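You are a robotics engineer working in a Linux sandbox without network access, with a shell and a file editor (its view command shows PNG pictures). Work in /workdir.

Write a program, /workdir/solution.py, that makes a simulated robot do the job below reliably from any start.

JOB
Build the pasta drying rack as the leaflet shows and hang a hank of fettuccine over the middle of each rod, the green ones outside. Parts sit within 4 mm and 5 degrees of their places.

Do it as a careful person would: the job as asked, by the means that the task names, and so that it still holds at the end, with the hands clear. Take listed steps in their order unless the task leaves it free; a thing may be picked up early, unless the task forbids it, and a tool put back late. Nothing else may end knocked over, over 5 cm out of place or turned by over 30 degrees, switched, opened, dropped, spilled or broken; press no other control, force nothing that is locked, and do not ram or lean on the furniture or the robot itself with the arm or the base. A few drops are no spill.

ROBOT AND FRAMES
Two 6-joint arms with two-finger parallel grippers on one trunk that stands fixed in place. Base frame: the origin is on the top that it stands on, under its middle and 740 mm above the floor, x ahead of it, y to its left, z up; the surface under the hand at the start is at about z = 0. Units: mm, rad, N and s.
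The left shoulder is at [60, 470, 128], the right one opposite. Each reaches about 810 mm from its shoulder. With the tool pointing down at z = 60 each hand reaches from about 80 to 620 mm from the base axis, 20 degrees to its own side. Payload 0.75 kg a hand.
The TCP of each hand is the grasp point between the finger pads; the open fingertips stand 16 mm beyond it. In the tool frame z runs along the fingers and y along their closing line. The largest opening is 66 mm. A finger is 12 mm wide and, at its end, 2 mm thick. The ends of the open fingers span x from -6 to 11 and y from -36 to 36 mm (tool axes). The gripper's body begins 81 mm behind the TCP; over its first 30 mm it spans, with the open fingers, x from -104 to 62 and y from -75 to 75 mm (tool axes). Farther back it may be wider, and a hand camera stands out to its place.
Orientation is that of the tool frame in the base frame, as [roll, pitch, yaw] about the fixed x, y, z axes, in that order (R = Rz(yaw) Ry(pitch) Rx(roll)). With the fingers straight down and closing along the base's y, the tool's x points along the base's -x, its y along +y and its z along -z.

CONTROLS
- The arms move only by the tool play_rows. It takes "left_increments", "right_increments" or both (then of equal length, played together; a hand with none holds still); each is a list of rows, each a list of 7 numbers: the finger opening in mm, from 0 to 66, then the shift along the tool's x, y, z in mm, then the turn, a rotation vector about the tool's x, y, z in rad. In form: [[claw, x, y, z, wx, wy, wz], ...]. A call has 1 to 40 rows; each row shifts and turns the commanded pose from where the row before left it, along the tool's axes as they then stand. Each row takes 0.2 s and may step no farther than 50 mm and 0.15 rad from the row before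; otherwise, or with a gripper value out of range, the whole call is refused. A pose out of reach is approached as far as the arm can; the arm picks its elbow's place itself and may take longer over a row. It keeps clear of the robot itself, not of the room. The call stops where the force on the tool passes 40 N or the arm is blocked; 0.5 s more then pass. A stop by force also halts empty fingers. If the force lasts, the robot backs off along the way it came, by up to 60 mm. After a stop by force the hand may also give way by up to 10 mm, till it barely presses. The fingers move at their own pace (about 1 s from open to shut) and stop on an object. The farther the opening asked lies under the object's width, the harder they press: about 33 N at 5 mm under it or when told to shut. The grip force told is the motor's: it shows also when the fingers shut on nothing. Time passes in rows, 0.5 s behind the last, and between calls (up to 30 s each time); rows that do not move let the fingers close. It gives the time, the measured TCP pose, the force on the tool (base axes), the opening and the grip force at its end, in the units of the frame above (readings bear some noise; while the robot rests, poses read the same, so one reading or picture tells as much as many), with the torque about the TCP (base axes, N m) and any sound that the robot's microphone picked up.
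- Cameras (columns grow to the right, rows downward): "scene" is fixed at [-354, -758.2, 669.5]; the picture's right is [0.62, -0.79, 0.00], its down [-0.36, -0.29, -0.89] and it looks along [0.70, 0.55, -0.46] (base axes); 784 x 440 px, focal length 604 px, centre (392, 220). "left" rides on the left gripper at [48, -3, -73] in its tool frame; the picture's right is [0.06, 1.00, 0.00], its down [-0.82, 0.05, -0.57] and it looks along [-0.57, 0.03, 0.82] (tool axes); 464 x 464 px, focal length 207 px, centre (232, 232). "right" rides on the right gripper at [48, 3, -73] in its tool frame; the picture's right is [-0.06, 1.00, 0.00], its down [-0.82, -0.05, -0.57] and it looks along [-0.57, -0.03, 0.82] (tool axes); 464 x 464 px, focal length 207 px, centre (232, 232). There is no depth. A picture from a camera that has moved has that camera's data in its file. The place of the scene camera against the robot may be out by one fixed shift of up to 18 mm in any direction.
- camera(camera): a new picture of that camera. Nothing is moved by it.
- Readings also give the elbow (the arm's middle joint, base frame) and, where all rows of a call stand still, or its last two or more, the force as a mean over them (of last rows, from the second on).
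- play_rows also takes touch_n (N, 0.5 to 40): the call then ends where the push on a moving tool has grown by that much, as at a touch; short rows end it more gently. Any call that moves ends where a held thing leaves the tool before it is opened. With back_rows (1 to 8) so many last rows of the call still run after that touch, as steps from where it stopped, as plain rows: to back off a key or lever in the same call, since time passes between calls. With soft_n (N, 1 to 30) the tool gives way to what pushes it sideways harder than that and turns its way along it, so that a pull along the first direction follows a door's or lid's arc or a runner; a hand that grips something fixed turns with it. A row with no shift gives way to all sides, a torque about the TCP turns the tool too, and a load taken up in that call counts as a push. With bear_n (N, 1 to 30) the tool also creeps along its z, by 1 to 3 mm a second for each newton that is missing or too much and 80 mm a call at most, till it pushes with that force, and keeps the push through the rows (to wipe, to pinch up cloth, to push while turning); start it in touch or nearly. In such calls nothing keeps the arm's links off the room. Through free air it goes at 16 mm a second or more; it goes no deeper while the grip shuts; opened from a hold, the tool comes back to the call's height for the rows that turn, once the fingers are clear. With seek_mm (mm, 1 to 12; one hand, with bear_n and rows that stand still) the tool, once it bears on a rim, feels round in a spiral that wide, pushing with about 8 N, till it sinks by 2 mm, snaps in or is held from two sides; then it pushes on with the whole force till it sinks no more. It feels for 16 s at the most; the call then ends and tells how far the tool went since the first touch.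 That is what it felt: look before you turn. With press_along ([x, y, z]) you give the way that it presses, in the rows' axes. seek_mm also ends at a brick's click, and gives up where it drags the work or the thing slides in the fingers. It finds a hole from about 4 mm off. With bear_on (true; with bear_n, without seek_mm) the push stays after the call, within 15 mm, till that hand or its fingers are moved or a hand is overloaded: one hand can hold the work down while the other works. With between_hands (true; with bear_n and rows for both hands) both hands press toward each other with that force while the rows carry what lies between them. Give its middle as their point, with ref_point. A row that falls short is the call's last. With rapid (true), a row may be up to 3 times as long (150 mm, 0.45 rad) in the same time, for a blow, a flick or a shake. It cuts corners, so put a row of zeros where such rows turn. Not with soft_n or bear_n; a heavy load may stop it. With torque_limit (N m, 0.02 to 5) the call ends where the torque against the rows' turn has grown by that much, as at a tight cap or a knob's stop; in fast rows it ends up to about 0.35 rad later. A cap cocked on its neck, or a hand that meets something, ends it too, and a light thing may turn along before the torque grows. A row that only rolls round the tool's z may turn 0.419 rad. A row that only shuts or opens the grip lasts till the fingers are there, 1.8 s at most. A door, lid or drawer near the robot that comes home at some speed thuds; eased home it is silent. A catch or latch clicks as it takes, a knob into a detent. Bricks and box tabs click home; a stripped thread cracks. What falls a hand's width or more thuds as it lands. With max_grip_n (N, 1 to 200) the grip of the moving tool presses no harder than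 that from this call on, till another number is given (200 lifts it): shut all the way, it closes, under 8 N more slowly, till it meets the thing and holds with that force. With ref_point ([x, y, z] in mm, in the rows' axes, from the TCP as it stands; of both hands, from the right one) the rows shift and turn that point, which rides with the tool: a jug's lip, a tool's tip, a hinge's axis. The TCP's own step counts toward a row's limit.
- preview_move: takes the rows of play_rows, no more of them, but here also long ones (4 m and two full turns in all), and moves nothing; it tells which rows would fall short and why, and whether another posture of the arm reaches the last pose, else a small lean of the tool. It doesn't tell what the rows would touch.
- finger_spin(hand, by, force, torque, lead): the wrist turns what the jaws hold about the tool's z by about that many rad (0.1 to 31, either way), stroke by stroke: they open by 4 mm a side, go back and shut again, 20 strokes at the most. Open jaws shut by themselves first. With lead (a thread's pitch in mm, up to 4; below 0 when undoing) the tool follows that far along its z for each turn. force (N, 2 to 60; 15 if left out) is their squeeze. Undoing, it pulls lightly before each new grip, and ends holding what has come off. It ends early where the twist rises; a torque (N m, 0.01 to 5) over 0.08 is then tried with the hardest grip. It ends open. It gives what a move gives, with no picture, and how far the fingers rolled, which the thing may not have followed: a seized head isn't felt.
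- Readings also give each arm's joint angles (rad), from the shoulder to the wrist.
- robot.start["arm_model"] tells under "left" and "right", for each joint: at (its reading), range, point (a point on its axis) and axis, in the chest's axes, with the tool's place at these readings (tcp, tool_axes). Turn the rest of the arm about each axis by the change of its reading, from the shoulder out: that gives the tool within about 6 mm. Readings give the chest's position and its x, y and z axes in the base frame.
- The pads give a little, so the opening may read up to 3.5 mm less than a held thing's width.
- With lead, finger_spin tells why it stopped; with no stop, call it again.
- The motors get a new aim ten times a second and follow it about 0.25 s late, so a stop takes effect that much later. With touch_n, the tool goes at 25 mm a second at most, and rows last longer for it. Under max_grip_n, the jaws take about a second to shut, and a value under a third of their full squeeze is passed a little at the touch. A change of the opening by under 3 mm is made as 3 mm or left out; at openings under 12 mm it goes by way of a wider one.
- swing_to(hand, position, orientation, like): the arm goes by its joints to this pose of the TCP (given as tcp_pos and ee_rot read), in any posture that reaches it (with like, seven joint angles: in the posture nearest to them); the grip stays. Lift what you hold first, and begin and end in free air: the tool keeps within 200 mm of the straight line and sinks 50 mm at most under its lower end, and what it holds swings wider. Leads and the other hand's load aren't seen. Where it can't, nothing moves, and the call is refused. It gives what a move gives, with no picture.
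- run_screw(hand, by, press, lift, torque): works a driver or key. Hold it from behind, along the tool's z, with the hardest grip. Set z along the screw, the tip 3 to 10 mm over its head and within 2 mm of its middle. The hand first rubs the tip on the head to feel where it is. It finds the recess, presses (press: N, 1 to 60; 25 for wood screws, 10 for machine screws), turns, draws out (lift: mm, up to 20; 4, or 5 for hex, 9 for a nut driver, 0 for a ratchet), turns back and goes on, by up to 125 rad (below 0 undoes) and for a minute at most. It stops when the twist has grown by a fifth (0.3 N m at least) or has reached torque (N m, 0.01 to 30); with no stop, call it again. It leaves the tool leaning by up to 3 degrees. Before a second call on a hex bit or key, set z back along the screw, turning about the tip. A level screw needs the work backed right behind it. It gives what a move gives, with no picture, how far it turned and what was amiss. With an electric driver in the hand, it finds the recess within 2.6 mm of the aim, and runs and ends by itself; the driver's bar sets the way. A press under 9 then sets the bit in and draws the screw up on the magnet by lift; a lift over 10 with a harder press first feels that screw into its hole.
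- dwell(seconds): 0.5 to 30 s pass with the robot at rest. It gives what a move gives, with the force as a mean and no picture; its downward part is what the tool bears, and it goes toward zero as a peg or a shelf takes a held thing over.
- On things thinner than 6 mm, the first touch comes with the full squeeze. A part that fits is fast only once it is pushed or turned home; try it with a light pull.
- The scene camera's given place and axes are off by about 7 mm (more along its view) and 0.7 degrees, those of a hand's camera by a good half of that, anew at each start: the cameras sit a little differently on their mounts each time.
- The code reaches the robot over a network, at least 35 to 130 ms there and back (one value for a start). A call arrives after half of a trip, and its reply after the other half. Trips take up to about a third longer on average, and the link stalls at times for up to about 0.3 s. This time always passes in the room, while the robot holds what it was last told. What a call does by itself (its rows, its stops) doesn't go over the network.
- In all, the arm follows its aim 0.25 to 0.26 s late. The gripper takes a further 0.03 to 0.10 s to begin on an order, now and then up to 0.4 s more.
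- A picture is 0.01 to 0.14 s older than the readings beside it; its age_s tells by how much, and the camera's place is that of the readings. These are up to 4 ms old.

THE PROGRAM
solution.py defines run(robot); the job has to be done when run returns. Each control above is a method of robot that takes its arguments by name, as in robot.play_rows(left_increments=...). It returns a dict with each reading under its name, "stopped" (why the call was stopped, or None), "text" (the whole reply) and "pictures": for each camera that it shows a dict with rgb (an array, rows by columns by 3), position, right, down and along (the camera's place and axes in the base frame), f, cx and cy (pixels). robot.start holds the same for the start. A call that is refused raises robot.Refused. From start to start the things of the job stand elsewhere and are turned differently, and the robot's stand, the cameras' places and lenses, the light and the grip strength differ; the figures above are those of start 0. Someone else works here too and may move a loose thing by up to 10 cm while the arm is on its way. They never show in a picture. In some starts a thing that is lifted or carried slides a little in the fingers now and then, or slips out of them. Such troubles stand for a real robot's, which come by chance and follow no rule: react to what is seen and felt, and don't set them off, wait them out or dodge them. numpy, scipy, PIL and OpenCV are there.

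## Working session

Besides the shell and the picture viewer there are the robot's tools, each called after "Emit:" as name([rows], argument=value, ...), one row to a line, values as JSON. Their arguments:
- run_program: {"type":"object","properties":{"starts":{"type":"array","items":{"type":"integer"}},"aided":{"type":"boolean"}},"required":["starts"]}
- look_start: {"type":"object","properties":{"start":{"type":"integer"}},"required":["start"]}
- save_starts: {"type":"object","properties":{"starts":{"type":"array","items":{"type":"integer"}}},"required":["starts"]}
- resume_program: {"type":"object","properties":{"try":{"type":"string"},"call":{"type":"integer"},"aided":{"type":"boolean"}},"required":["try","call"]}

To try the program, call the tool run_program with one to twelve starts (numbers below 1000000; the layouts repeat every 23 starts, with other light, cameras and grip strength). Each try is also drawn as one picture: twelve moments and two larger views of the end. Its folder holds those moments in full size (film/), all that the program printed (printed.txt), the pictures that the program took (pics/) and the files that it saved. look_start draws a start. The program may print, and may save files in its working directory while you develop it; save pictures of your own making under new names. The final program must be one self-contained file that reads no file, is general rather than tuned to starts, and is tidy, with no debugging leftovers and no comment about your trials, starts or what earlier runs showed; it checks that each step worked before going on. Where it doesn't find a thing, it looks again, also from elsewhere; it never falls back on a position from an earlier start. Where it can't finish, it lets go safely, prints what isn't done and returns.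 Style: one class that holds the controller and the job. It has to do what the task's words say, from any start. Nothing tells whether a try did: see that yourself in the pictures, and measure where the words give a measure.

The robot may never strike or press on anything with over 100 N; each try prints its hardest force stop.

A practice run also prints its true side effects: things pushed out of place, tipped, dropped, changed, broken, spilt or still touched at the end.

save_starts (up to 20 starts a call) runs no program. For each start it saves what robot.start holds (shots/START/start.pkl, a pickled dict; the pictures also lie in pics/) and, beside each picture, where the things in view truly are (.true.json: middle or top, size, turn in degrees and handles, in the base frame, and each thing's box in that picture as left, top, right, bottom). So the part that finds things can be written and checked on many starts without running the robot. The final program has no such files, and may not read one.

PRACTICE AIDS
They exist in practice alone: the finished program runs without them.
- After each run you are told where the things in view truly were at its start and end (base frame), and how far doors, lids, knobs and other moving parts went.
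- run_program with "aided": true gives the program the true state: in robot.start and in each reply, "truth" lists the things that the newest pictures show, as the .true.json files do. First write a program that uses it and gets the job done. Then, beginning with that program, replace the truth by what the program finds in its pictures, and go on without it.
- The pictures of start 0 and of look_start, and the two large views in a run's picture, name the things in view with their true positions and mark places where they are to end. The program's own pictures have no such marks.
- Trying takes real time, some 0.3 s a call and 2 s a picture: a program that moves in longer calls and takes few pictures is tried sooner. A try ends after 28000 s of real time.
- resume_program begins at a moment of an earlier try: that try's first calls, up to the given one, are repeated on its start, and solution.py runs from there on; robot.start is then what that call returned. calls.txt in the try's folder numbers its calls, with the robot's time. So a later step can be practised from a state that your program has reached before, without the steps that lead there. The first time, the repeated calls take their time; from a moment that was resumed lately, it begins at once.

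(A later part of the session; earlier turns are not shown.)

```bash
cd /workdir && cat src/c_xsearch.py; cat dev.py solution.py summ.py plan0.py build.sh
```

```text
# ---------------------------------------------------------------- searching

# Each colour as a line in the plane of (log red/green, log green/blue), along which light moves it.
TINTS = {"wood": [(0.07, 0.36), (0.33, 0.53), (0.55, 1.0)], "red": [(0.24, 0.17), (0.56, 0.55)],
         "yellow": [(0.02, 0.45), (0.18, 0.68), (0.42, 1.15)], "leaf": [(-0.15, 0.65), (0.02, 0.92)],
         "green": [(-0.2, 0.45), (-0.04, 0.15)], "blue": [(-0.3, -0.27), (-0.03, -0.04)],
         "white": [(0.02, 0.04), (0.12, 0.22)]}


def outline(tint, half, rests, flips=(np.eye(3),), middle=0.0):
    """What the search knows of a thing: its colour, the cuboid round it, the (turn, height) in
    which it can rest, and the turns that map the cuboid, but not the thing, onto itself."""
    half = np.array(half, float)
    points, along, faces = [], [], []
    for a, b, c in ((0, 1, 2), (1, 2, 0), (2, 0, 1)):
        count = int(np.clip(half[a] / 12, 1, 7))
        for t in (np.arange(count) + 0.5) / count * 2 - 1:
            for u, v in ((1, 1), (1, -1), (-1, 1), (-1, -1)):
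                axis = np.eye(3)
                points.append((t * axis[a] + u * axis[b] + v * axis[c]) * half)
                along.append(axis[a])
                faces.append([u * axis[b], v * axis[c]])
    inner = np.stack(np.meshgrid(*[np.linspace(-0.8, 0.8, int(np.clip(h / 20, 2, 5))) * h if h > 20 else [0]
                                   for h in half]), -1).reshape(-1, 3)
    return Record(tint=tint, half=half, rests=rests, flips=flips, points=np.array(points) + middle * Z,
                  along=np.array(along), faces=np.array(faces), inner=inner + middle * Z)


SURE = 0.97
LEVEL = np.eye(3)
HANK_RESTS = [(LEVEL, 55), (rot_x(np.pi / 2), 12), (rot_y(np.pi / 2), 25)]
OUTLINES = {
    "base": outline("pale", (125, 75, 12), [(LEVEL, 12)]),
    "rod tray": outline("green", (134, 124, 4.5), [(LEVEL, 11)], middle=-6.5),
    "pasta tray": outline("blue", (124, 124, 4.5), [(LEVEL, 12)], middle=-7.5),
    "leaflet": outline("white", (210, 0.5, 153), [(rot_x(-30 * DEG), 133)]),
    "post": outline("wood", (11, 11, 95), [(LEVEL, 97), (rot_x(np.pi / 2), 11)], (LEVEL, rot_x(np.pi))),
    "bar": outline("red", (12, 98, 13), [(LEVEL, 13)], [rot_y(a * np.pi / 2) for a in range(4)]),
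    "rod": outline("pale", (121, 5, 5), [(LEVEL, 9)]),
    "yellow hank": outline("yellow", (25, 10, 53), HANK_RESTS, (LEVEL, rot_x(np.pi))),
    "green hank": outline("leaf", (25, 10, 53), HANK_RESTS, (LEVEL, rot_x(np.pi)))}


def tint_map(view, tint):
    """How well each pixel has the tint; "pale" is wood that is brighter than the table."""
    grid = np.stack(np.meshgrid(*[np.arange(-0.6, 1.6, 0.02)] * 2, indexing="ij"), -1)
    near = {name: np.exp(-norm(grid[:, :, None] - np.vstack([np.linspace(a, b, 12) for a, b in zip(line, line[1:])]),
                               axis=-1).min(-1) / 0.025) for name, line in TINTS.items()}
    table = near["wood" if tint == "pale" else tint] / (sum(near.values()) + np.exp(-8))
    level = np.log(cv2.GaussianBlur(view.image, (0, 0), 0.8) + 8)
    cell = np.clip(np.rint((0.6 - np.diff(level, axis=2)) / 0.02), 0, len(grid) - 1).astype(int)
    found = table[cell[..., 0], cell[..., 1]] * (view.depth > 0)
    if tint in ("pale", "white"):
        light = level[..., 1]
        found *= np.clip((light - np.median(light[view.depth > 0]) - 0.05) / (0.5 if tint == "pale" else 0.2), 0, 1)
    return found.astype(np.float32)


def unexplained(view, solids):
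    """Zero on the narrow boxes of the (boxes, pose) solids, and along the edges of the broad ones."""
    mask = np.ones(view.depth.shape, np.float32)
    for boxes, T in solids:
        for lo, hi in boxes:
            corners = apply(inverse(view.eye.pose) @ T, np.stack(np.meshgrid(*zip(lo, hi)), -1).reshape(-1, 3))
            if corners[:, 2].min() > 5:
                hull = cv2.convexHull(np.rint(project(view, corners)).astype(np.int32))
                cv2.polylines(mask, [hull], True, 0, 3)
                if np.median(hi - lo) < 55:
                    cv2.fillConvexPoly(mask, hull, 0)
    return mask


def clues(view, kind, solids):
    """The maps by which the search scores a view: the tint, its slopes and the edges."""
    mask, tint = unexplained(view, solids), tint_map(view, OUTLINES[kind].tint)
    rim = cv2.erode(mask * (view.depth > 0), np.ones((3, 3)))
    slopes = [cv2.Sobel(tint, -1, *order, scale=2.5 / 8) * rim for order in ((1, 0), (0, 1))]
    edges = np.clip(view.maps[0] - 0.17, 0, 0.2) * 2.5 * rim
    scales = [Record(slopes=np.array([cv2.GaussianBlur(m, (0, 0), blur) * blur for m in slopes]),
                     edges=np.array([cv2.GaussianBlur(m, (0, 0), 0.8 * blur) * blur for m in edges]))
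              for blur in (4.0, 1.5)]
    return Record(view=view, tint=cv2.GaussianBlur(tint * mask, (0, 0), 1.5), scales=scales, back=inverse(view.eye.pose))


def tint_score(kind, sights, poses):
    """How much of a thing's inside has its tint, for each of many poses."""
    total, count = 0, 0.35 * len(OUTLINES[kind].inner)
    for sight in sights:
        M = (sight.back @ poses).astype(np.float32)
        points = OUTLINES[kind].inner.astype(np.float32) @ M[:, :3, :3].transpose(0, 2, 1) + M[:, None, :3, 3]
        seen = in_view(sight.view, points)
        total = total + (seen * lookup(sight.view, sight.tint, project(sight.view, points))).sum(1)
        count = count + seen.sum(1)
    return total / count


def outline_score(kind, sights, poses, scale):
    """How well a thing's outline lies on edges that have its tint inside, for each of many poses."""
    form = OUTLINES[kind]
    total, count = 0, 0.25 * len(form.points)
    for sight in sights:
        view, maps, M = sight.view, sight.scales[scale], sight.back @ poses
        R, p = M[:, :3, :3].transpose(0, 2, 1), M[:, None, :3, 3]
        eye = -(p @ M[:, :3, :3])[:, 0]
        facing = np.einsum("nfi,ki->knf", form.faces, eye) > np.einsum("nfi,ni->nf", form.faces, form.points)
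        k, n = np.nonzero(facing[..., 0] != facing[..., 1])
        points, along = (form.points @ R + p)[k, n], (form.along @ R)[k, n]
        seen = in_view(view, points)
        k, points, along = k[seen], points[seen], along[seen]
        pixels = project(view, points)
        normals = unit(project(view, points + along) - pixels)[:, ::-1] * [-1, 1]
        normals *= np.sign((normals * (project(view, p[k, 0]) - pixels)).sum(1))[:, None]
        inward = (lookup(view, maps.slopes, pixels, slice(None)).T * normals).sum(1)
        evidence = 2 * lookup(view, maps.edges, pixels, direction_bins(normals)) + inward
        total = total + np.bincount(k, evidence, len(M))
        count = count + np.bincount(k, minlength=len(M))
    return total / count + 0.4 * tint_score(kind, sights, poses)


def motions(twists):
    T = np.tile(np.eye(4), (len(twists), 1, 1))
    T[:, :3, :3], T[:, :3, 3] = Rotation.from_rotvec(twists[:, 3:]).as_matrix(), twists[:, :3]
    return T


def resting_poses(kind, rest, middle, reach, aslant, random, count=40000):
    """Random poses within `reach` of a place, lying flat or aslant on other things."""
    turn, height = rest
    slant = random.random(count) * aslant
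    tilt = random.normal(size=(count, 3)) * [1, 1, 0] * (slant * 20 / OUTLINES[kind].half.max())[:, None]
    lift = 40 * slant * random.random(count) + 4 * random.random(count) * (MODELS[kind].girth < 100)
    at = np.c_[middle[:2] + random.uniform(-1, 1, (count, 2)) * reach, height + lift]
    yaw = np.outer(random.uniform(-np.pi, np.pi, count), Z)
    return motions(np.c_[at, tilt]) @ motions(np.c_[0 * at, yaw]) @ pose(turn)


def climb(kind, sights, poses, level, random):
    """Climbs from the most promising of the poses, if `level` only by sliding and turning on
    the table; gives the best few that differ."""
    def best(scores, count):
        return np.argsort(-scores)[:count]

    half = OUTLINES[kind].half
    steps = np.r_[3 + 0.06 * half, np.minimum(6 / np.maximum(np.roll(half, 1), np.roll(half, 2)), 0.25)]
    poses = poses[best(tint_score(kind, sights, poses) + 0.2 * random.random(len(poses)), 10000)]
    scores = outline_score(kind, sights, poses, 0)
    for stage in range(14):
        poses = poses[best(scores, int(300 * 0.7 ** stage) + 25)]
        size = (len(poses), 16, 6)
        twists = random.normal(size=size) * steps * 0.85 ** stage * (random.random(size) < 0.6)
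        twists[:, 0] = 0
        if level:
            up = poses[:, None, 2, :3]
            twists[..., :3] -= up * (twists[..., :3] * up).sum(-1, keepdims=True)
            twists[..., 3:] = up * (twists[..., 3:] * up).sum(-1, keepdims=True)
        tries = poses[:, None] @ motions(twists.reshape(-1, 6)).reshape(-1, 16, 4, 4)
        scores = outline_score(kind, sights, tries.reshape(-1, 4, 4), int(stage > 6)).reshape(-1, 16)
        poses, scores = tries[np.arange(len(tries)), scores.argmax(1)], scores.max(1)
    found = []
    for T in poses[best(scores, len(scores))]:
        if all(norm(T[:3, 3] - U[:3, 3]) > 8 or abs(T[:3, half.argmax()] @ U[:3, half.argmax()]) < 0.98 for U in found):
            found.append(T)
    return found[:3]


def refine(kind, sights, T, solids):
    """Fits a thing's model to all the views at once, and tells how well they bear it out."""
    floor = np.diag(np.repeat([0.7, 0.01], 3) ** 2)
    for level in (3.0, 1.5, 0.6):
        doubt = np.diag(np.repeat([level, level / 70], 3) ** 2)
        fits = [fit for s in sights if (fit := fit_edges(s.view, MODELS[kind], s.back @ T, doubt,
                                                        [(boxes, s.back @ U) for boxes, U in solids]))]
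        information, evidence = np.linalg.inv(4 * doubt), np.zeros(6)
        for fit in fits:
            damping = np.linalg.inv(np.eye(6) + fit.information @ floor)
            information, evidence = information + damping @ fit.information, evidence + damping @ fit.evidence
        T = T @ motion(np.linalg.solve(information, evidence))
    quality = sum(fit.quality * fit.count for fit in fits) / (sum(fit.count for fit in fits) + 8)
    return Record(pose=T, quality=quality, support=sum((fit.agree - 0.55).sum() for fit in fits),
                  merit=quality + 0.4 * min(outline_score(kind, sights, T[None], 1)[0], 1))


def search(kind, views, solids, last, reach, random):
    """The best pose for a thing within `reach` of its last one, which has the benefit of the doubt."""
    form, sights = OUTLINES[kind], [clues(view, kind, solids) for view in views]

    def verify(T):
        return max((refine(kind, sights, T @ pose(R), solids) for R in form.flips),
                   key=lambda fit: fit.support * (1 + 0.2 * fit.pose[2, 2]))

    stay, starts = verify(last), []
    for rest in form.rests if reach else ():
        for aslant in (False, True) if rest[1] < 30 and kind in FITS else (False,):
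            starts += climb(kind, sights, resting_poses(kind, rest, last[:3, 3], reach, aslant, random), not aslant, random)
    best = max([stay, *map(verify, starts)], key=lambda fit: fit.merit + 0.1 * (fit is stay))
    slid = best.pose @ motions(np.outer(np.arange(-90, 91, 1.5), np.eye(6)[form.half.argmax()]))
    best = max(best, verify(slid[outline_score(kind, sights, slid, 1).argmax()]), key=lambda fit: fit.merit + 0.02 * (fit is best))
    best.sure = best.merit + 0.1 * (best is stay) > SURE
    return best


def search_tray(kind, view, near, random):
    """The best pose for a tray in one view from a camera whose own pose is but roughly known,
    turned so that its parts fit best."""
    sights = [clues(view, kind, [])]
    part_sights = {name: [clues(view, name, [])] for name in dict(KITS[kind])}
    poses = resting_poses(kind, OUTLINES[kind].rests[0], near, 220, True, random)
    starts = climb(kind, sights, shift(-10 * Z) @ poses, False, random)
    fits = [refine(kind, sights, T @ pose(rot_z(turn * np.pi / 2)), []) for T in starts[:2] for turn in range(4)]
    for fit in fits:
        fit.kind = kind
        fit.kit = np.mean([refine(name, part_sights[name], fit.pose @ shift(at), []).merit for name, at in KITS[kind]])
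        fit.merit *= tilt_of(fit.pose) < 12 * DEG
    return max(fits, key=lambda fit: fit.merit + fit.kit)
"development harness: logging, truth, overlays"
import sys,pickle,time,copy,os
sys.path.insert(0,'/workdir')
from rack import *
import rack
np.set_printoptions(precision=2,suppress=True,linewidth=200)
KIND={'drying rack base':'base','rack post':'post','notched arm':'bar','drying rod':'rod','egg fettuccine hank':'yellow hank','spinach fettuccine hank':'green hank','pasta tray':'pasta tray','rod tray':'rod tray'}
class Tap:
    def __init__(s,robot): s.r=robot;s.start=robot.start;s.n=0;s.log=[];s.last=robot.start;s.Refused=robot.Refused;s.t=0
    def __getattr__(s,name):
        f=getattr(s.r,name)
        def call(**k):
            r=f(**k);s.n+=1;s.last=r;s.t=r.get('time',s.t)
            s.log.append((s.n,name,k,{a:b for a,b in r.items() if a not in('pictures',)}))
            if r.get('stopped') or 'sound' in r['text'] or 'thud' in r['text']: print('  !!',s.n,name,r.get('stopped'),[l for l in r['text'].split('\n') if 'sound' in l or 'thud' in l])
            return r
        return call
def overlay(b,view,hand,rgb,z=2):
    im=cv2.resize((255*(rgb/255.)**.8).astype(np.uint8),None,fx=z,fy=z,interpolation=cv2.INTER_CUBIC)
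    for part,fit in view.fits:
        if fit is None: continue
        M=inverse(view.eye.pose)@b.where(part);U=(project(view,apply(M,fit.points))+.5)*z-.5
        for u,a in zip(U,fit.agree): cv2.circle(im,(int(round(u[0]*16)),int(round(u[1]*16))),14,(0,255,255) if a>.5 else (255,0,0),-1,cv2.LINE_AA,4)
        cv2.putText(im,'%.2f'%fit.quality,tuple(U.mean(0).astype(int).tolist()),0,.5,(255,255,255),1)
    return im
def snapshot(b):
    memo={id(m):k for k,m in MODELS.items()};memo[id(b.robot)]=0
    return copy.deepcopy({k:v for k,v in vars(b).items() if k not in('robot','snaps','verbose','logf','survey')},memo)
def restore(b,s):
    vars(b).update(copy.deepcopy(s))
    for p in b.parts: p.shape=MODELS[p.kind]
def describe(s):
    U=s.pose@s.grip.tool
    return f"{s.hand.name[0]} w{s.grip.width} l{np.degrees(np.arccos(-U[2,2])):.0f}{'f' if U[2,0]>.01 else ''} c{s.cost:.1f}+{s.crowding:.1f} at {s.pose[:3,3].round()}"
def ypr(T): return '(%.0f,%.0f,%.0f y%.0f t%.0f)'%(*T[:3,3],np.degrees(np.arctan2(T[1,0],T[0,0])),np.degrees(tilt_of(T)))
class Dev(RackBuilder):
    def __init__(s,robot): s.logf=open('log.txt','w',1);super().__init__(Tap(robot))
    def say(s,*a): print(s.robot.n,*a,file=s.logf)
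    def look(s,hand,*a,**k):
        snap=snapshot(s);v=super().look(hand,*a,**k);n=s.robot.n
        os.makedirs('ov',exist_ok=True);cv2.imwrite(f'ov/{n:03d}.jpg',overlay(s,v,hand,s.robot.last['pictures'][hand.name]['rgb'])[...,::-1],[1,88])
        pickle.dump((hand.name,snap,snapshot(s)),open(f'ov/{n:03d}.pkl','wb'))
        s.say(f'  look {hand.name[0]}',' '.join(f"{p.kind[:2]}{'*' if p.holder else ''}{int(f.quality*100)}/{f.count}" for p,f in v.fits if f and f.count>=12))
        s.note_truth();return v
    def note_truth(s):
        seen=s.robot.__dict__.setdefault('seen',[])
        for t in s.robot.last.get('truth',[]):
            c=np.array(t['centre'],float)
            if not any(n==t['name'] and norm(c-d)<2.5 for n,d in seen):
                if not any(h.load and KIND.get(t['name'])==h.load.kind and norm(s.where(h.load)[:3,3]-c)<9 for h in s.hands) and s.steps:
                    s.say('     truth',t['name'],t['centre'],t['yaw'],t['tilt'])
                seen.append((t['name'],c))
    def judge(s):
        T={}
        for c in('scene','left','right'):
            for t in s.robot.camera(camera=c).get('truth',[]): T[t['name'],tuple(t['centre'])]=t
        base=[t for t in T.values() if t['name']=='drying rack base']
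        if not base: return
        B=pose(rot_z(base[0]['yaw']*DEG),base[0]['centre']);out=[]
        homes={'post':[(95,0,89)],'bar':[(95,0,170)],'rod':[(0,30,177),(0,80,177)],'yellow hank':[(0,30,131)],'green hank':[(0,80,131)]}
        for t in sorted(T.values(),key=lambda t:t['name']):
            k=KIND.get(t['name'])
            if k in homes:
                p=np.abs(apply(inverse(B),np.array(t['centre'],float)));a=(t['yaw']-base[0]['yaw']+45)%90-45
                out.append('%s%.0f/%d/%d'%(k[:2],min(norm(p-h) for h in homes[k]),abs(a),t['tilt']*(k!='rod')))
        print('JUDGE',*out);s.say('JUDGE',*out)
    def carry(s,hand,T,*a,**k):
        m=super().carry(hand,T,*a,**k);D=inverse(s.seat_pose(s.target))@s.where(hand.load);tips=FITS[hand.load.kind].tips
        s.say('  at',*(apply(D,tips)-tips).round(1),'miss',m.mean(0).round(1),'F',np.round(s.robot.last[hand.name+'_ft_force']));return m
    def adjust(s,seat): s.say('ADJUST',(twist_between(s.seat_pose(seat),s.where(seat.part))*[1,1,1,57,57,57]).round(1));print(s.robot.n,'adjust');super().adjust(seat)
    def pick(s,st):
        s.say('PICK',st.part.kind,describe(st),'t',s.robot.t,'cpu %.0f'%time.process_time());super().pick(st)
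        s.say('held',st.hand.width,(twist_between(inverse(st.grip.tool),st.part.pose)*[1,1,1,57,57,57]).round(1))
    def insert(s,st): s.say('INSERT' if st.seat is s.target else 'STAGE-IN-SEAT',describe(st),'swing',(st.swing/DEG).round());super().insert(st)
    def leave_seated(s,h,seat,w):
        part=h.load;super().leave_seated(h,seat,w)
        s.say('END',(twist_between(s.seat_pose(seat),s.where(part))*[1,1,1,57,57,57]).round(1),ypr(s.where(part)))
    def set_down(s,st): s.say('SETDOWN',describe(st),ypr(st.pose));print(s.robot.n,'setdown',st.hand.load.kind);super().set_down(st)
    def find(s,p): s.say('FIND',p.kind,ypr(s.where(p)));print(s.robot.n,'find',p.kind);super().find(p);s.say('found',ypr(s.where(p)))
    def inspect(s,h,seats):
        r=super().inspect(h,seats)
        s.say('INSPECT',*[(twist_between(s.seat_pose(t),s.where(t.part))*[1,1,1,57,57,57]).round(1) if t.part else 'redo' for t in seats])
        if any(t.part is None for t in seats): print(s.robot.n,'redo')
        return r
    def recognise(s,p,views,reach):
        r=super().recognise(p,views,reach);f=LAST[0];s.say('  recognise',p.kind,reach,r,'%.2f/%.2f'%(f.merit,f.quality),ypr(f.pose));return r
    def survey(s):
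        super().survey()
        s.say('SURVEY',*[p.kind[:2]+ypr(s.where(p))+'L'*p.lost for p in s.parts])
    def attempt(s,action,*a):
        def f(*a):
            try: return action(*a)
            except Trouble as e: s.say('TROUBLE',e);print(s.robot.n,end=' ');raise
        return super().attempt(f,*a)
    def save(s): pickle.dump((s.robot.log,{}),open('dev.pkl','wb'));s.say('DONE t',s.robot.t,'cpu %.0f'%time.process_time())
    @classmethod
    def resume(c,robot,run,call):
        s=c.__new__(c);s.robot=Tap(robot);s.robot.n=call;s.logf=open('log.txt','w',1)
        restore(s,pickle.load(open(f'/workdir/runs/{run}/ov/{call:03d}.pkl','rb'))[2]);s.survey=lambda:None
        return s
LAST=[None]
def _keep(f):
    def g(*a,**k): LAST[0]=f(*a,**k);return LAST[0]
    return g
rack.search=_keep(rack.search)
_st=rack.search_tray
def _st2(*a):
    f=_st(*a);print('  tray',f.kind,'%.2f %.2f'%(f.merit,f.kit),ypr(f.pose),file=open('log2.txt','a'));return f
rack.search_tray=_st2
def guarded(b,job):
    import traceback
    try: job(b)
    except Exception: traceback.print_exc(file=sys.stdout)
    b.save()
def full(b): b.run();b.judge()
def down(az,lean,p): return pose(rot_z(az*DEG)@rot_y((180-lean)*DEG),p)
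def extra(r): return ' | '.join(l for l in r['text'].split('\n') if not l.startswith(('time','left_','right_','chest','left j','right j')))
def pics(run):
    "call number -> picture dict"
    import glob,json
    from PIL import Image
    log,snaps=pickle.load(open(f'/workdir/runs/{run}/dev.pkl','rb'))
    fs=[f for f in sorted(glob.glob(f'/workdir/runs/{run}/pics/*.png')) if '/000_' not in f]
    ns=[n for n,name,k,r in log if name=='camera'][-len(fs):]
    class P(dict):
        def __missing__(s,n):
            f=fs[ns.index(n)];return dict(json.load(open(f[:-3]+'json')),rgb=np.array(Image.open(f).convert('RGB')))
    return P(),log,snaps
import sys;sys.path.insert(0,'/workdir')
from dev import *
def run(robot): guarded(Dev(robot),full)
import sys,re,glob
for f in sorted(glob.glob(f'runs/{sys.argv[1]}_*/log.txt'),key=lambda f:int(re.findall(r'start(\d+)',f)[0])):
    out=[];cur=None
    for l in open(f):
        w=l.split()
        if len(w)<2: continue
        if w[1]=='PICK': kind=w[2][:2];n=0
        elif w[1] in('INSERT','STAGE-IN-SEAT'): cur=f"{kind}:{w[2]}{w[3]}{w[4]}";n0=int(w[0]);n=0;hs=[]
        elif w[1]=='look' and cur: hs.append(w[2])
        elif w[1]=='END' and cur:
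            e=[float(x) for x in re.findall(r'-?[\d.]+',l.split('[')[1].split(']')[0])]
            out.append(f"{cur}/{int(w[0])-n0}c/{sum(x*x for x in e[:3])**.5:.0f}"+(f"({e[0]:.0f})" if abs(e[0])>2.5 else ''));cur=None
        elif w[1]=='TROUBLE': out.append('T!');cur=None
        elif w[1]=='SETDOWN': out.append('down')
        elif w[1]=='FIND': out.append('find')
    s=' '.join(out);s=re.sub(r'(T! find ){3,}','T!find... ',s)
    print(re.findall(r'start(\d+)',f)[0],s)
import sys,pickle,time,json
from dev import *
class Fake:
    class Refused(Exception): pass
    def __init__(s,n): s.start=pickle.load(open(f'shots/{n}/start.pkl','rb'))
def world(n):
    b=RackBuilder(Fake(n));T={}
    for c in ['scene','left','right']:
        for t in json.load(open(f'shots/{n}/pics/000_{c}.true.json'))['things']: T[(t['name'],tuple(t['centre']))]=t
    for k,t in sorted(T.items()):
        U=pose(rot_z(t['yaw']*DEG)@rot_x(t['tilt']*DEG*(-1 if np.sin(t['yaw']*DEG)<0 else 1)),t['centre'])
        if t['name'] in KIND: b.add_part(KIND[t['name']],U,spread(U,1,1,1,1))
        elif t['name']=='leaflet': b.add_part('leaflet',U@shift((0,-18,0))@pose(rot_x(-30*DEG)),np.eye(6))
    b.base=next(p for p in b.parts if p.kind=='base');b.floor=0;b.fences=[fence((700,900),(-900,900),900)];b.lay_out_seats()
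    return b
def short(p):
    s=p.place;U=s.pose@s.grip.tool
    return f"{s.hand.name[0]}{p.cost:.0f}w{s.grip.width}"+(f"s{abs(s.swing[0])/DEG:.0f}/{abs(s.swing[1])/DEG:.0f}" if s.seat and s.swing.any() else '')
if __name__=='__main__':
  for n in map(int,sys.argv[1:]):
    b=world(n);t=time.time();out=[]
    while seats:=b.open_seats():
        try: seat=b.choose_seat(seats)
        except Trouble: out.append('missing');break
        for leg in range(4):
            parts,solids=b.candidates(seat.kind);picks=b.picks(parts)
            plan=b.cheapest(picks,b.places(b.choices(seat.kind),seat,solids))
            if plan: break
            d=b.detour(picks,seat,solids)
            if not d: break
            out.append('via '+short(d)+('S' if d.place.seat else ''));b.reset(d.pick.part,b.seat_pose(d.place.seat) if d.place.seat else d.place.pose,np.eye(6),ground=b.ground_at(d.place.pose))
            if d.place.seat: d.pick.part.lift=FITS[seat.kind].rise
        part=plan.pick.part if plan else parts[0];out.append(short(plan) if plan else 'NONE')
        b.reset(part,b.seat_pose(seat),np.eye(6),ground=b.base);part.seat=seat;seat.part=part
    print(n,' | '.join(out),'%.0fs'%(time.time()-t),flush=True)
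cd /workdir && cat src/*.py > rack.py; python3 -c "import rack"
```

Emit:
run_program(starts=[29,30,32,33,34,35], aided=true)

```text
start 29: the program ran to its end; ended at 740 s after 473 calls; force stops 0; side effects: none; picture: runs/025_start29/film.png
truly, at the start (base frame, mm): drying rack base middle [247.0, -60.0, 12.0], turned -169.0 degrees; rack post middle [417.0, 265.0, 101.0], turned -90.0 degrees; notched arm middle [325.0, -247.0, 17.0], turned -92.0 degrees; rack post middle [417.0, 170.0, 101.0], turned -90.0 degrees; notched arm middle [322.0, -327.0, 17.0], turned 80.0 degrees; drying rod middle [230.0, 245.0, 22.0], turned -90.0 degrees; spinach fettuccine hank middle [229.0, -391.0, 59.0], turned -92.0 degrees; drying rod middle [273.0, 245.0, 22.0], turned -90.0 degrees; egg fettuccine hank middle [289.0, -394.0, 59.0], turned -92.0 degrees; drying rod middle [316.0, 245.0, 22.0], turned -90.0 degrees; egg fettuccine hank middle [490.0, -405.0, 35.0], turned -92.0 degrees; drying rod middle [359.0, 245.0, 22.0], turned -90.0 degrees; spinach fettuccine hank middle [349.0, -396.0, 59.0], turned -92.0 degrees; rod tray middle [325.0, 245.0, 11.0], turned -90.0 degrees; pasta tray middle [321.0, -335.0, 12.0], turned -92.0 degrees; leaflet middle [615.0, -326.0, 133.0], turned -91.0 degrees
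truly, at the end (base frame, mm): drying rack base middle [247.0, -60.0, 12.0], turned -169.0 degrees; rack post middle [340.0, -41.0, 101.0], turned -79.0 degrees; notched arm middle [340.0, -41.0, 182.0], turned 11.0 degrees; rack post middle [154.0, -78.0, 101.0], turned -79.0 degrees; notched arm middle [154.0, -78.0, 182.0], turned 11.0 degrees; drying rod middle [234.0, 20.0, 189.0], turned 11.0 degrees; spinach fettuccine hank middle [231.0, 19.0, 143.0], turned -169.0 degrees; drying rod middle [264.0, -137.0, 189.0], turned 12.0 degrees; egg fettuccine hank middle [253.0, -89.0, 143.0], turned -168.0 degrees; drying rod middle [251.0, -90.0, 189.0], turned 11.0 degrees; egg fettuccine hank middle [243.0, -29.0, 143.0], turned -168.0 degrees; drying rod middle [243.0, -29.0, 189.0], turned -168.0 degrees; spinach fettuccine hank middle [263.0, -138.0, 143.0], turned -169.0 degrees; pasta tray middle [321.0, -335.0, 12.0], turned -92.0 degrees; rod tray middle [325.0, 245.0, 11.0], turned -90.0 degrees; leaflet middle [615.0, -326.0, 133.0], turned -91.0 degrees
33 find yellow hank
218 Trouble: the rod does not go into its place
327 Trouble: the rod is not where it was
330 find rod
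368 setdown yellow hank
Not done: a rod is not quite in its place; a rod is not quite in its place; a rod is not quite in its place.
JUDGE ro3/0/0 ro2/1/0 ro2/0/0 ro2/1/0 ye1/1/0 ye2/1/0 ba1/0/0 ba0/0/0 po1/0/0 po0/0/0 gr1/0/0 gr1/0/0

start 30: the program ran to its end; ended at 556 s after 390 calls; force stops 0; side effects: none; picture: runs/025_start30/film.png
truly, at the start (base frame, mm): drying rack base middle [325.0, -141.0, 12.0], turned 13.0 degrees; rack post middle [417.0, 165.0, 101.0], turned -90.0 degrees; notched arm middle [343.0, -318.0, 17.0], turned -101.0 degrees; rack post middle [417.0, 70.0, 101.0], turned -90.0 degrees; notched arm middle [331.0, -377.0, 17.0], turned -101.0 degrees; drying rod middle [230.0, 145.0, 22.0], turned -90.0 degrees; spinach fettuccine hank middle [227.0, -447.0, 59.0], turned -101.0 degrees; drying rod middle [273.0, 145.0, 22.0], turned -90.0 degrees; egg fettuccine hank middle [285.0, -458.0, 59.0], turned -101.0 degrees; drying rod middle [316.0, 145.0, 22.0], turned -90.0 degrees; egg fettuccine hank middle [403.0, -480.0, 59.0], turned -101.0 degrees; drying rod middle [359.0, 145.0, 22.0], turned -90.0 degrees; spinach fettuccine hank middle [344.0, -469.0, 59.0], turned -101.0 degrees; pasta tray middle [326.0, -404.0, 12.0], turned -101.0 degrees; leaflet middle [615.0, -471.0, 133.0], turned -92.0 degrees
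truly, at the end (base frame, mm): drying rack base middle [326.0, -141.0, 12.0], turned 12.0 degrees; rack post middle [419.0, -120.0, 101.0], turned -78.0 degrees; notched arm middle [419.0, -120.0, 182.0], turned -168.0 degrees; rack post middle [233.0, -161.0, 101.0], turned -77.0 degrees; notched arm middle [233.0, -161.0, 182.0], turned 13.0 degrees; drying rod middle [319.0, -112.0, 189.0], turned 13.0 degrees; spinach fettuccine hank middle [307.0, -64.0, 143.0], turned 13.0 degrees; drying rod middle [341.0, -219.0, 189.0], turned -168.0 degrees; egg fettuccine hank middle [319.0, -112.0, 143.0], turned -167.0 degrees; drying rod middle [330.0, -171.0, 189.0], turned -168.0 degrees; egg fettuccine hank middle [332.0, -170.0, 143.0], turned 12.0 degrees; drying rod middle [307.0, -63.0, 189.0], turned -167.0 degrees; spinach fettuccine hank middle [342.0, -219.0, 143.0], turned -167.0 degrees; pasta tray middle [326.0, -404.0, 12.0], turned -101.0 degrees; leaflet middle [615.0, -471.0, 133.0], turned -92.0 degrees; rod tray middle [325.0, 145.0, 11.0], turned -90.0 degrees
237 find rod
The rack is built and the pasta hangs on it.
JUDGE ro1/1/0 ro2/0/0 ro2/0/0 ro2/1/0 ye1/1/0 ye0/0/0 ba1/0/0 ba0/1/0 po1/0/0 po0/1/0 gr3/1/1 gr1/1/0

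start 32: the program ran to its end; ended at 593 s after 375 calls; force stops 0; side effects: none; picture: runs/025_start32/film.png
truly, at the start (base frame, mm): drying rack base middle [371.0, -29.0, 12.0], turned 156.0 degrees; rack post middle [417.0, 265.0, 101.0], turned -90.0 degrees; notched arm middle [325.0, -247.0, 17.0], turned -90.0 degrees; rack post middle [417.0, 170.0, 101.0], turned -90.0 degrees; notched arm middle [369.0, -186.0, 13.0], turned 95.0 degrees; drying rod middle [230.0, 245.0, 22.0], turned -90.0 degrees; spinach fettuccine hank middle [235.0, -395.0, 59.0], turned -90.0 degrees; drying rod middle [273.0, 245.0, 22.0], turned -90.0 degrees; egg fettuccine hank middle [295.0, -395.0, 59.0], turned -90.0 degrees; drying rod middle [316.0, 245.0, 22.0], turned -90.0 degrees; egg fettuccine hank middle [415.0, -395.0, 59.0], turned -90.0 degrees; drying rod middle [359.0, 245.0, 22.0], turned -90.0 degrees; spinach fettuccine hank middle [355.0, -395.0, 59.0], turned -90.0 degrees; rod tray middle [325.0, 245.0, 11.0], turned -90.0 degrees; pasta tray middle [325.0, -335.0, 12.0], turned -90.0 degrees; leaflet middle [610.0, -380.0, 133.0], turned -90.0 degrees
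truly, at the end (base frame, mm): drying rack base middle [371.0, -29.0, 12.0], turned 156.0 degrees; rack post middle [458.0, -67.0, 101.0], turned -24.0 degrees; notched arm middle [458.0, -67.0, 182.0], turned 157.0 degrees; rack post middle [285.0, 10.0, 101.0], turned -114.0 degrees; notched arm middle [285.0, 9.0, 182.0], turned 156.0 degrees; drying rod middle [401.0, 46.0, 189.0], turned 156.0 degrees; spinach fettuccine hank middle [403.0, 44.0, 143.0], turned 156.0 degrees; drying rod middle [359.0, -56.0, 189.0], turned 156.0 degrees; egg fettuccine hank middle [360.0, -56.0, 143.0], turned 156.0 degrees; drying rod middle [382.0, -1.0, 189.0], turned -24.0 degrees; egg fettuccine hank middle [382.0, -1.0, 143.0], turned 156.0 degrees; drying rod middle [337.0, -101.0, 189.0], turned 156.0 degrees; spinach fettuccine hank middle [340.0, -102.0, 143.0], turned -24.0 degrees; pasta tray middle [325.0, -335.0, 12.0], turned -90.0 degrees; rod tray middle [324.0, 245.0, 11.0], turned -90.0 degrees; leaflet middle [610.0, -380.0, 133.0], turned -90.0 degrees
35 find bar
Not done: a rod is not quite in its place.
JUDGE ro3/0/0 ro0/0/0 ro1/0/0 ro2/0/0 ye1/0/0 ye1/0/0 ba1/1/0 ba1/0/0 po1/0/0 po1/0/0 gr1/0/0 gr2/0/0

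start 33: the program ran to its end; ended at 608 s after 410 calls; force stops 0; side effects: none; picture: runs/025_start33/film.png
truly, at the start (base frame, mm): drying rack base middle [298.0, -56.0, 12.0], turned -1.0 degrees; rack post middle [417.0, 265.0, 101.0], turned -90.0 degrees; notched arm middle [324.0, -251.0, 17.0], turned -92.0 degrees; rack post middle [417.0, 170.0, 101.0], turned -90.0 degrees; notched arm middle [322.0, -311.0, 17.0], turned -92.0 degrees; drying rod middle [230.0, 245.0, 22.0], turned -90.0 degrees; spinach fettuccine hank middle [229.0, -396.0, 59.0], turned -92.0 degrees; drying rod middle [273.0, 245.0, 22.0], turned -90.0 degrees; egg fettuccine hank middle [289.0, -398.0, 59.0], turned -92.0 degrees; drying rod middle [316.0, 245.0, 22.0], turned -90.0 degrees; egg fettuccine hank middle [409.0, -402.0, 59.0], turned -92.0 degrees; drying rod middle [359.0, 245.0, 22.0], turned -90.0 degrees; spinach fettuccine hank middle [349.0, -400.0, 59.0], turned -92.0 degrees; pasta tray middle [321.0, -339.0, 12.0], turned -92.0 degrees; rod tray middle [325.0, 245.0, 11.0], turned -90.0 degrees; leaflet middle [610.0, -380.0, 133.0], turned -90.0 degrees
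truly, at the end (base frame, mm): drying rack base middle [299.0, -57.0, 12.0], turned -2.0 degrees; rack post middle [393.0, -59.0, 101.0], turned -91.0 degrees; notched arm middle [203.0, -55.0, 182.0], turned 179.0 degrees; rack post middle [203.0, -54.0, 101.0], turned -91.0 degrees; notched arm middle [393.0, -59.0, 182.0], turned -1.0 degrees; drying rod middle [301.0, 23.0, 189.0], turned 179.0 degrees; spinach fettuccine hank middle [296.0, -137.0, 143.0], turned 178.0 degrees; drying rod middle [301.0, -28.0, 189.0], turned -1.0 degrees; egg fettuccine hank middle [299.0, -27.0, 143.0], turned 179.0 degrees; drying rod middle [296.0, -87.0, 189.0], turned 179.0 degrees; egg fettuccine hank middle [296.0, -87.0, 143.0], turned 179.0 degrees; drying rod middle [297.0, -137.0, 189.0], turned -2.0 degrees; spinach fettuccine hank middle [302.0, 23.0, 143.0], turned -1.0 degrees; pasta tray middle [321.0, -339.0, 12.0], turned -92.0 degrees; rod tray middle [324.0, 245.0, 11.0], turned -90.0 degrees; leaflet middle [610.0, -380.0, 133.0], turned -90.0 degrees
200 redo
210 Trouble: the bar is not where it was
213 find bar
The rack is built and the pasta hangs on it.
JUDGE ro1/1/0 ro1/1/0 ro2/1/0 ro1/0/0 ye1/1/0 ye2/1/0 ba2/1/0 ba2/1/0 po2/1/0 po1/1/0 gr0/0/0 gr0/1/0

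start 34: the program ran to its end; ended at 583 s after 391 calls; force stops 0; side effects: none; picture: runs/025_start34/film.png
truly, at the start (base frame, mm): drying rack base middle [276.0, -26.0, 12.0], turned -26.0 degrees; rack post middle [417.0, 265.0, 101.0], turned -90.0 degrees; notched arm middle [331.0, -220.0, 17.0], turned -92.0 degrees; rack post middle [417.0, 170.0, 101.0], turned -90.0 degrees; notched arm middle [329.0, -280.0, 17.0], turned -92.0 degrees; drying rod middle [230.0, 245.0, 22.0], turned -90.0 degrees; spinach fettuccine hank middle [236.0, -365.0, 59.0], turned -92.0 degrees; drying rod middle [273.0, 245.0, 22.0], turned -90.0 degrees; egg fettuccine hank middle [292.0, -328.0, 59.0], turned -169.0 degrees; drying rod middle [316.0, 245.0, 22.0], turned -90.0 degrees; egg fettuccine hank middle [416.0, -371.0, 59.0], turned -92.0 degrees; drying rod middle [359.0, 245.0, 22.0], turned -90.0 degrees; spinach fettuccine hank middle [356.0, -369.0, 59.0], turned -92.0 degrees; pasta tray middle [328.0, -308.0, 12.0], turned -92.0 degrees; rod tray middle [325.0, 245.0, 11.0], turned -90.0 degrees; leaflet middle [610.0, -383.0, 133.0], turned -90.0 degrees
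truly, at the end (base frame, mm): drying rack base middle [275.0, -25.0, 12.0], turned -26.0 degrees; rack post middle [360.0, -68.0, 101.0], turned -117.0 degrees; notched arm middle [360.0, -68.0, 182.0], turned 153.0 degrees; rack post middle [190.0, 17.0, 101.0], turned -116.0 degrees; notched arm middle [190.0, 17.0, 182.0], turned 154.0 degrees; drying rod middle [309.0, 46.0, 189.0], turned -26.0 degrees; spinach fettuccine hank middle [239.0, -97.0, 143.0], turned 154.0 degrees; drying rod middle [287.0, 2.0, 189.0], turned 154.0 degrees; egg fettuccine hank middle [287.0, 2.0, 143.0], turned -26.0 degrees; drying rod middle [239.0, -97.0, 189.0], turned 154.0 degrees; egg fettuccine hank middle [263.0, -53.0, 143.0], turned -26.0 degrees; drying rod middle [264.0, -54.0, 189.0], turned 154.0 degrees; spinach fettuccine hank middle [309.0, 46.0, 143.0], turned -26.0 degrees; pasta tray middle [328.0, -308.0, 12.0], turned -92.0 degrees; rod tray middle [324.0, 245.0, 11.0], turned -90.0 degrees; leaflet middle [610.0, -383.0, 133.0], turned -90.0 degrees
33 find yellow hank
Not done: a rod is not quite in its place.
JUDGE ro1/0/0 ro1/0/0 ro1/0/0 ro3/0/0 ye1/0/0 ye2/0/0 ba1/1/0 ba1/0/0 po1/1/0 po1/0/0 gr1/0/0 gr1/0/1

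start 35: the program ran to its end; ended at 645 s after 301 calls; force stops 0; side effects: none; picture: runs/025_start35/film.png
truly, at the start (base frame, mm): drying rack base middle [249.0, -47.0, 12.0], turned 20.0 degrees; rack post middle [417.0, 265.0, 101.0], turned -90.0 degrees; notched arm middle [332.0, -231.0, 17.0], turned -95.0 degrees; rack post middle [417.0, 170.0, 101.0], turned -90.0 degrees; notched arm middle [327.0, -291.0, 17.0], turned -95.0 degrees; drying rod middle [230.0, 245.0, 22.0], turned -90.0 degrees; spinach fettuccine hank middle [230.0, -371.0, 59.0], turned -95.0 degrees; drying rod middle [273.0, 245.0, 22.0], turned -90.0 degrees; egg fettuccine hank middle [289.0, -376.0, 59.0], turned -95.0 degrees; drying rod middle [316.0, 245.0, 22.0], turned -90.0 degrees; egg fettuccine hank middle [409.0, -387.0, 59.0], turned -95.0 degrees; drying rod middle [359.0, 245.0, 22.0], turned -90.0 degrees; spinach fettuccine hank middle [349.0, -381.0, 59.0], turned -95.0 degrees; pasta tray middle [324.0, -319.0, 12.0], turned -95.0 degrees; rod tray middle [325.0, 245.0, 11.0], turned -90.0 degrees; leaflet middle [613.0, -282.0, 133.0], turned -92.0 degrees
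truly, at the end (base frame, mm): drying rack base middle [249.0, -47.0, 12.0], turned 20.0 degrees; rack post middle [339.0, -14.0, 101.0], turned 20.0 degrees; notched arm middle [332.0, -231.0, 17.0], turned -95.0 degrees; rack post middle [416.0, 311.0, 29.0], turned 90.0 degrees; notched arm middle [327.0, -291.0, 17.0], turned -95.0 degrees; drying rod middle [230.0, 235.0, 22.0], turned -90.0 degrees; spinach fettuccine hank middle [230.0, -371.0, 59.0], turned -95.0 degrees; drying rod middle [278.0, 234.0, 25.0], turned -93.0 degrees; egg fettuccine hank middle [289.0, -376.0, 59.0], turned -95.0 degrees; drying rod middle [313.0, 234.0, 25.0], turned -88.0 degrees; egg fettuccine hank middle [409.0, -387.0, 59.0], turned -95.0 degrees; drying rod middle [360.0, 241.0, 22.0], turned -90.0 degrees; spinach fettuccine hank middle [349.0, -381.0, 59.0], turned -95.0 degrees; pasta tray middle [324.0, -319.0, 12.0], turned -95.0 degrees; rod tray middle [325.0, 246.0, 11.0], turned -90.0 degrees; leaflet middle [613.0, -282.0, 133.0], turned -92.0 degrees
35 Trouble: the post is not where it was
37 find post
64 Trouble: the base is not where it was
67 find base
78 Trouble: the base is not where it was
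81 find base
91 Trouble: the base is not where it was
94 find base
104 Trouble: the base is not where it was
107 find base
117 Trouble: the base is not where it was
120 find base
130 Trouble: the base is not where it was
133 find base
161 Trouble: the post is not where it was
163 find post
172 Trouble: the right camera cannot get a view
174 find post
181 Trouble: a post is not to be seen
183 find post
190 Trouble: the left camera cannot get a view
192 find rod
203 Trouble: no grip takes a post to its place
205 find post
213 Trouble: the right camera cannot get a view
215 find post
222 Trouble: the left camera cannot get a view
224 find post
231 Trouble: a post is not to be seen
233 find post
240 Trouble: the right camera cannot get a view
242 find post
249 Trouble: a post is not to be seen
280 find bar
291 Trouble: there is no post left to take
293 Trouble: there is no post left to take
295 Trouble: there is no post left to take
296 Trouble: there is no post left to take
296 Trouble: there is no post left to take
296 Trouble: there is no post left to take
296 Trouble: there is no post left to take
296 Trouble: there is no post left to take
296 Trouble: there is no post left to take
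296 Trouble: there is no post left to take
296 Trouble: there is no post left to take
296 Trouble: there is no post left to take
296 Trouble: there is no post left to take
296 Trouble: there is no post left to take
296 Trouble: there is no post left to take
296 Trouble: there is no post left to take
296 Trouble: there is no post left to take
Not done: a post is not placed; a bar is not placed; a bar is not placed; a rod is not placed; a rod is not placed; a rod is not placed; a rod is not placed; a yellow hank is not placed; a yellow hank is not placed; a green hank is not placed; a green hank is not placed.
JUDGE ro266/20/0 ro269/23/0 ro279/18/0 ro304/20/0 ye314/25/0 ye356/25/0 ba272/25/0 ba316/25/0 po1/0/0 po342/20/98 gr267/25/0 gr282/25/0
```

```bash
cd /workdir && python3 summ.py 025; sed -n 1,110p runs/025_start35/log.txt | cut -c1-220
```

```text
29 find po:rw22l60/29c/0 po:lw22l29/20c/1 ba:rw47l15/20c/0 ba:rw47l16/19c/1 T! ro:lw12l48f/21c/1 ro:lw12l30/17c/1 ro:lw12l28f/15c/1 ro:lw12l16/17c/1 T! find ye:rw22l13/19c/2 down ye:rw22l3/19c/3 gr:rw22l1/19c/2 gr:rw22l1/21c/2
30 po:rw22l45/22c/1 po:lw22l45/37c/1 ba:rw47l1f/18c/1 ba:rw47l14/19c/0 ro:lw12l45f/17c/1 ro:rw12l33/15c/1 ro:rw12l30/16c/1 find ro:lw12l30/16c/0 ye:rw22l16/18c/1 ye:rw22l29/19c/2 gr:rw22l13/19c/2 gr:rw22l15/20c/1
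32 find po:lw22l45/20c/0 po:lw22l45/21c/1 ba:rw24l30f/25c/1 ba:rw24l30/19c/1 ro:lw12l60f/16c/1 ro:lw12l60/16c/1 ro:lw12l44/15c/1 ro:lw12l45/15c/1 ye:rw22l31/19c/1 ye:rw22l29/18c/1 gr:rw50l46f/18c/2 gr:rw22l14/18c/3(3)
33 po:lw22l45/21c/1 po:lw22l30/20c/1 ba:rw47l30/19c/0 ba:rw24l15/18c/1 ro:lw12l45/17c/1 ro:lw12l45f/18c/4(-3) T! find ro:rw12l15/16c/2 ro:lw12l30f/18c/1 ro:lw12l15/15c/1 ye:rw22l14/19c/2 ye:rw22l14/18c/2 gr:rw22l18/18c/2 gr:rw22l1/20c/2
34 find po:lw22l45/28c/1 po:lw22l45/20c/0 ba:rw24l15/20c/1 ba:rw47l15/20c/1 ro:lw12l45/27c/1 ro:lw12l30/16c/2 ro:lw12l30/16c/0 ro:lw12l30/15c/1 ye:rw22l18/20c/1 ye:rw22l15/18c/4(3) gr:rw50l16/20c/1 gr:rw22l1f/19c/1
35 T!find... T! po:rw22l89/21c/1 find T! T! T! T! T! T! T! T! T! T! T! T! T! T! T! T! T!
1   look l 
2   look r 
5   look l 
7   look l ro93/65 ro86/61 ro79/63 ro80/63 ro87/69 po98/62 po82/24
9   look l ro97/79 ro92/63 ro97/74 ro92/66 ro93/60 po93/47 po95/16
11   look l ro99/71 ro90/58 ro90/56 ro98/51 ro94/48 po99/53 po96/46
11   recognise rod 0 True 1.24/0.86 (219,240,20 y-91 t1)
11   recognise rod 0 True 1.25/0.85 (263,238,21 y-91 t2)
11   recognise rod 0 True 1.26/0.86 (306,237,23 y-91 t3)
11   recognise rod 0 True 1.26/0.86 (349,236,22 y-91 t6)
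11   recognise post 0 True 1.16/0.93 (408,254,102 y-92 t1)
11   recognise post 0 True 1.15/0.90 (406,160,102 y-87 t1)
11   recognise rod tray 0 True 1.29/0.89 (316,236,11 y-91 t1)
14   look r 
16   look r pa96/55 ba93/141 ba94/138 gr80/35 gr97/26 ye98/30 ye96/22
18   look r pa97/55 ba95/77 ba91/92 gr99/38 gr85/64 ye95/36 ye96/38
20   look r pa97/78 ba95/127 ba95/127 gr99/37 gr92/27 ye93/33 ye97/23
20   recognise bar 0 True 1.33/0.93 (356,-248,18 y-99 t1)
20   recognise bar 0 True 1.32/0.92 (346,-308,17 y-99 t1)
20   recognise green hank 0 True 1.25/0.88 (243,-381,60 y-100 t1)
20   recognise green hank 0 True 1.01/0.83 (361,-399,59 y-100 t1)
20   recognise yellow hank 0 True 1.18/0.89 (302,-390,60 y-100 t1)
20   recognise yellow hank 0 True 1.18/0.89 (421,-409,61 y-99 t1)
20   recognise pasta tray 0 True 1.23/0.83 (342,-335,11 y-99 t1)
20   recognise leaflet 200 True 1.32/0.92 (615,-322,135 y-95 t29)
22   look r po48/30 po44/45
24   look r ro78/31 pa94/41 ro43/41 ro91/48 ro77/55 ro76/38 ba96/135 ba95/139
26   look r le100/17 pa86/12
29   look l ro94/20 ro88/17 ba60/64 ba58/57
31   look l ba50/86 ba54/52
33   look l ro90/20 po100/44
33 SURVEY ro(328,237,11 y-92 t0) ro(231,242,22 y-93 t0) ro(274,240,22 y-93 t0) ro(318,238,22 y-93 t1) ro(361,236,23 y-93 t0) po(420,253,102 y-93 t1) po(415,158,103 y-90 t1) pa(339,-330,12 y-98 t0) ba(351,-244,18 y-98 t1)
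33 PICK post r w22 l60 c0.3+0.0 at [415. 158. 103.] t 78.2 cpu 19
35   look r ro78/36 ro89/64 ro78/82 ro84/83 po4/103 ro52/51
35 TROUBLE the post is not where it was
37 FIND post (409,161,103 y-90 t1)
41   look l ba91/99 ro92/59 ro79/41 ro96/49 ro80/55 ro95/31 po94/64
43   look l ba97/40 ro83/55 ro84/65 ro84/84 ro80/73 po98/48
45   look l ro91/66 ro81/74 ro84/69 ro79/64 ro65/43 po93/80
45   recognise post 130 True 1.12/0.90 (408,159,103 y-91 t1)
47   look l ro92/68 ro91/53 ro95/59 ro92/74 ro90/72 po91/59 po82/60
49   look l ba96/52 ro100/41 ro97/38 po98/72 po95/85
49   recognise post 15 True 1.15/0.90 (408,159,103 y-92 t1)
49 found (408,159,103 y-90 t1)
49 PICK post l w22 l30 c0.3+0.0 at [410. 254. 103.] t 118.6 cpu 28
51   look l ba100/42 ro96/51 ro96/53 ro95/70 ro87/72 ro90/70 po83/98 po87/16
53   look l ba100/32 ro94/40 ro99/37 ro96/58 ro92/62 ro89/61 po93/118
57   look l ba99/53 ro99/35 ro100/37 ro98/52 ro90/54 ro98/54 po*90/129
57      truth rack post [418.0, 266.0, 140.0] -90.0 0
57 held 21.0 [1.  0.4 0.4 0.4 0.4 1.1]
57 INSERT l w22 l30 c0.3+0.0 at [325. -25. 101.] swing [0. 0.]
59   look l ba95/88 le77/47 pa87/22 ba58/39 ba55/21 po*91/130
59      truth rack post [337.0, -14.0, 148.0] -72.0 1
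61   look r ba33/118 ro65/35 ro17/13 ro36/36 ro36/34 ro85/30 po*65/106 po7/32
62   at [ 3.  -1.2 32.2] miss [5.4 1.2 0.8] F [-7. 11. -4.]
63   look l le93/21 pa76/17 po*86/131 ba89/107
63      truth rack post [328.0, -39.0, 129.0] -84.0 6
64   look r ba14/105 ro55/32 ro6/34 ro88/30 po*35/98 ro24/38 ro81/33 po7/31
64 TROUBLE the base is not where it was
67 FIND base (235,-54,12 y-162 t0)
72   look r le100/13 pa89/22 po24/41
72      truth rack post [317.0, 416.0, 305.0] -13.0 6
74   look r ro86/27 po51/29
76   look r le100/15 pa55/26 ba99/149
76   recognise base 130 True 1.35/0.95 (273,-57,15 y17 t1)
76 found (274,-57,12 y-163 t0)
76 INSERT l w22 l30 c0.3+0.0 at [365. -30. 102.] swing [0. 0.]
78   look l ba17/106 le98/67 pa83/26 ba60/49 ba38/25 po*23/129
78      truth rack post [373.0, -2.0, 156.0] -79.0 43
78      truth rack post [416.0, 311.0, 29.0] 90.0 98
78      truth drying rod [230.0, 235.0, 22.0] -90.0 23
78      truth drying rod [278.0, 234.0, 25.0] -93.0 38
78      truth drying rod [313.0, 234.0, 25.0] -88.0 2
78      truth drying rod [360.0, 241.0, 22.0] -90.0 23
78 TROUBLE the base is not where it was
81 FIND base (274,-57,12 y-163 t0)
85   look r 
85      truth rack post [300.0, 418.0, 315.0] -13.0 48
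87   look r le100/17 pa100/36 ba96/151 ro24/13 ba96/60
89   look r pa100/16 ba99/34
89   recognise base 130 True 1.36/0.96 (274,-57,14 y-163 t1)
89 found (274,-57,12 y-163 t0)
89 INSERT l w22 l30 c0.3+0.0 at [365. -30. 102.] swing [0. 0.]
91   look l ba15/107 le97/65 pa82/26 ba58/49 ba39/25 po*22/128
91 TROUBLE the base is not where it was
94 FIND base (274,-57,12 y-163 t0)
98   look r le100/18 pa100/36 ba96/152 ro24/13 ba95/67
100   look r 
102   look r le100/14 pa71/29 ba99/133
102   recognise base 130 True 1.34/0.94 (273,-57,14 y-163 t0)
102 found (274,-57,13 y-163 t0)
102 INSERT l w22 l30 c0.3+0.0 at [365. -30. 102.] swing [0. 0.]
104   look l ba16/107 le97/65 pa82/25 ba59/48 ba39/25 po*22/130
104 TROUBLE the base is not where it was
107 FIND base (274,-57,13 y-163 t0)
111   look r le100/12 pa100/27 ba94/119
113   look r 
115   look r le100/15 pa64/29 ba99/124
115   recognise base 130 True 1.33/0.93 (273,-57,14 y-163 t0)
115 found (274,-57,13 y-163 t0)
115 INSERT l w22 l30 c0.3+0.0 at [364. -30. 102.] swing [0. 0.]
117   look l ba16/107 le96/67 pa78/25 ba59/48 ba36/26 po*22/129
117 TROUBLE the base is not where it was
120 FIND base (274,-57,12 y-163 t0)
124   look r le100/18 pa100/36 ba95/154 ro23/13 ba95/68
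126   look r 
128   look r le100/14 pa74/29 ba99/130
128   recognise base 130 True 1.33/0.93 (273,-57,13 y-163 t0)
128 found (274,-58,12 y-163 t0)
128 INSERT l w22 l30 c0.3+0.0 at [364. -30. 102.] swing [0. 0.]
```

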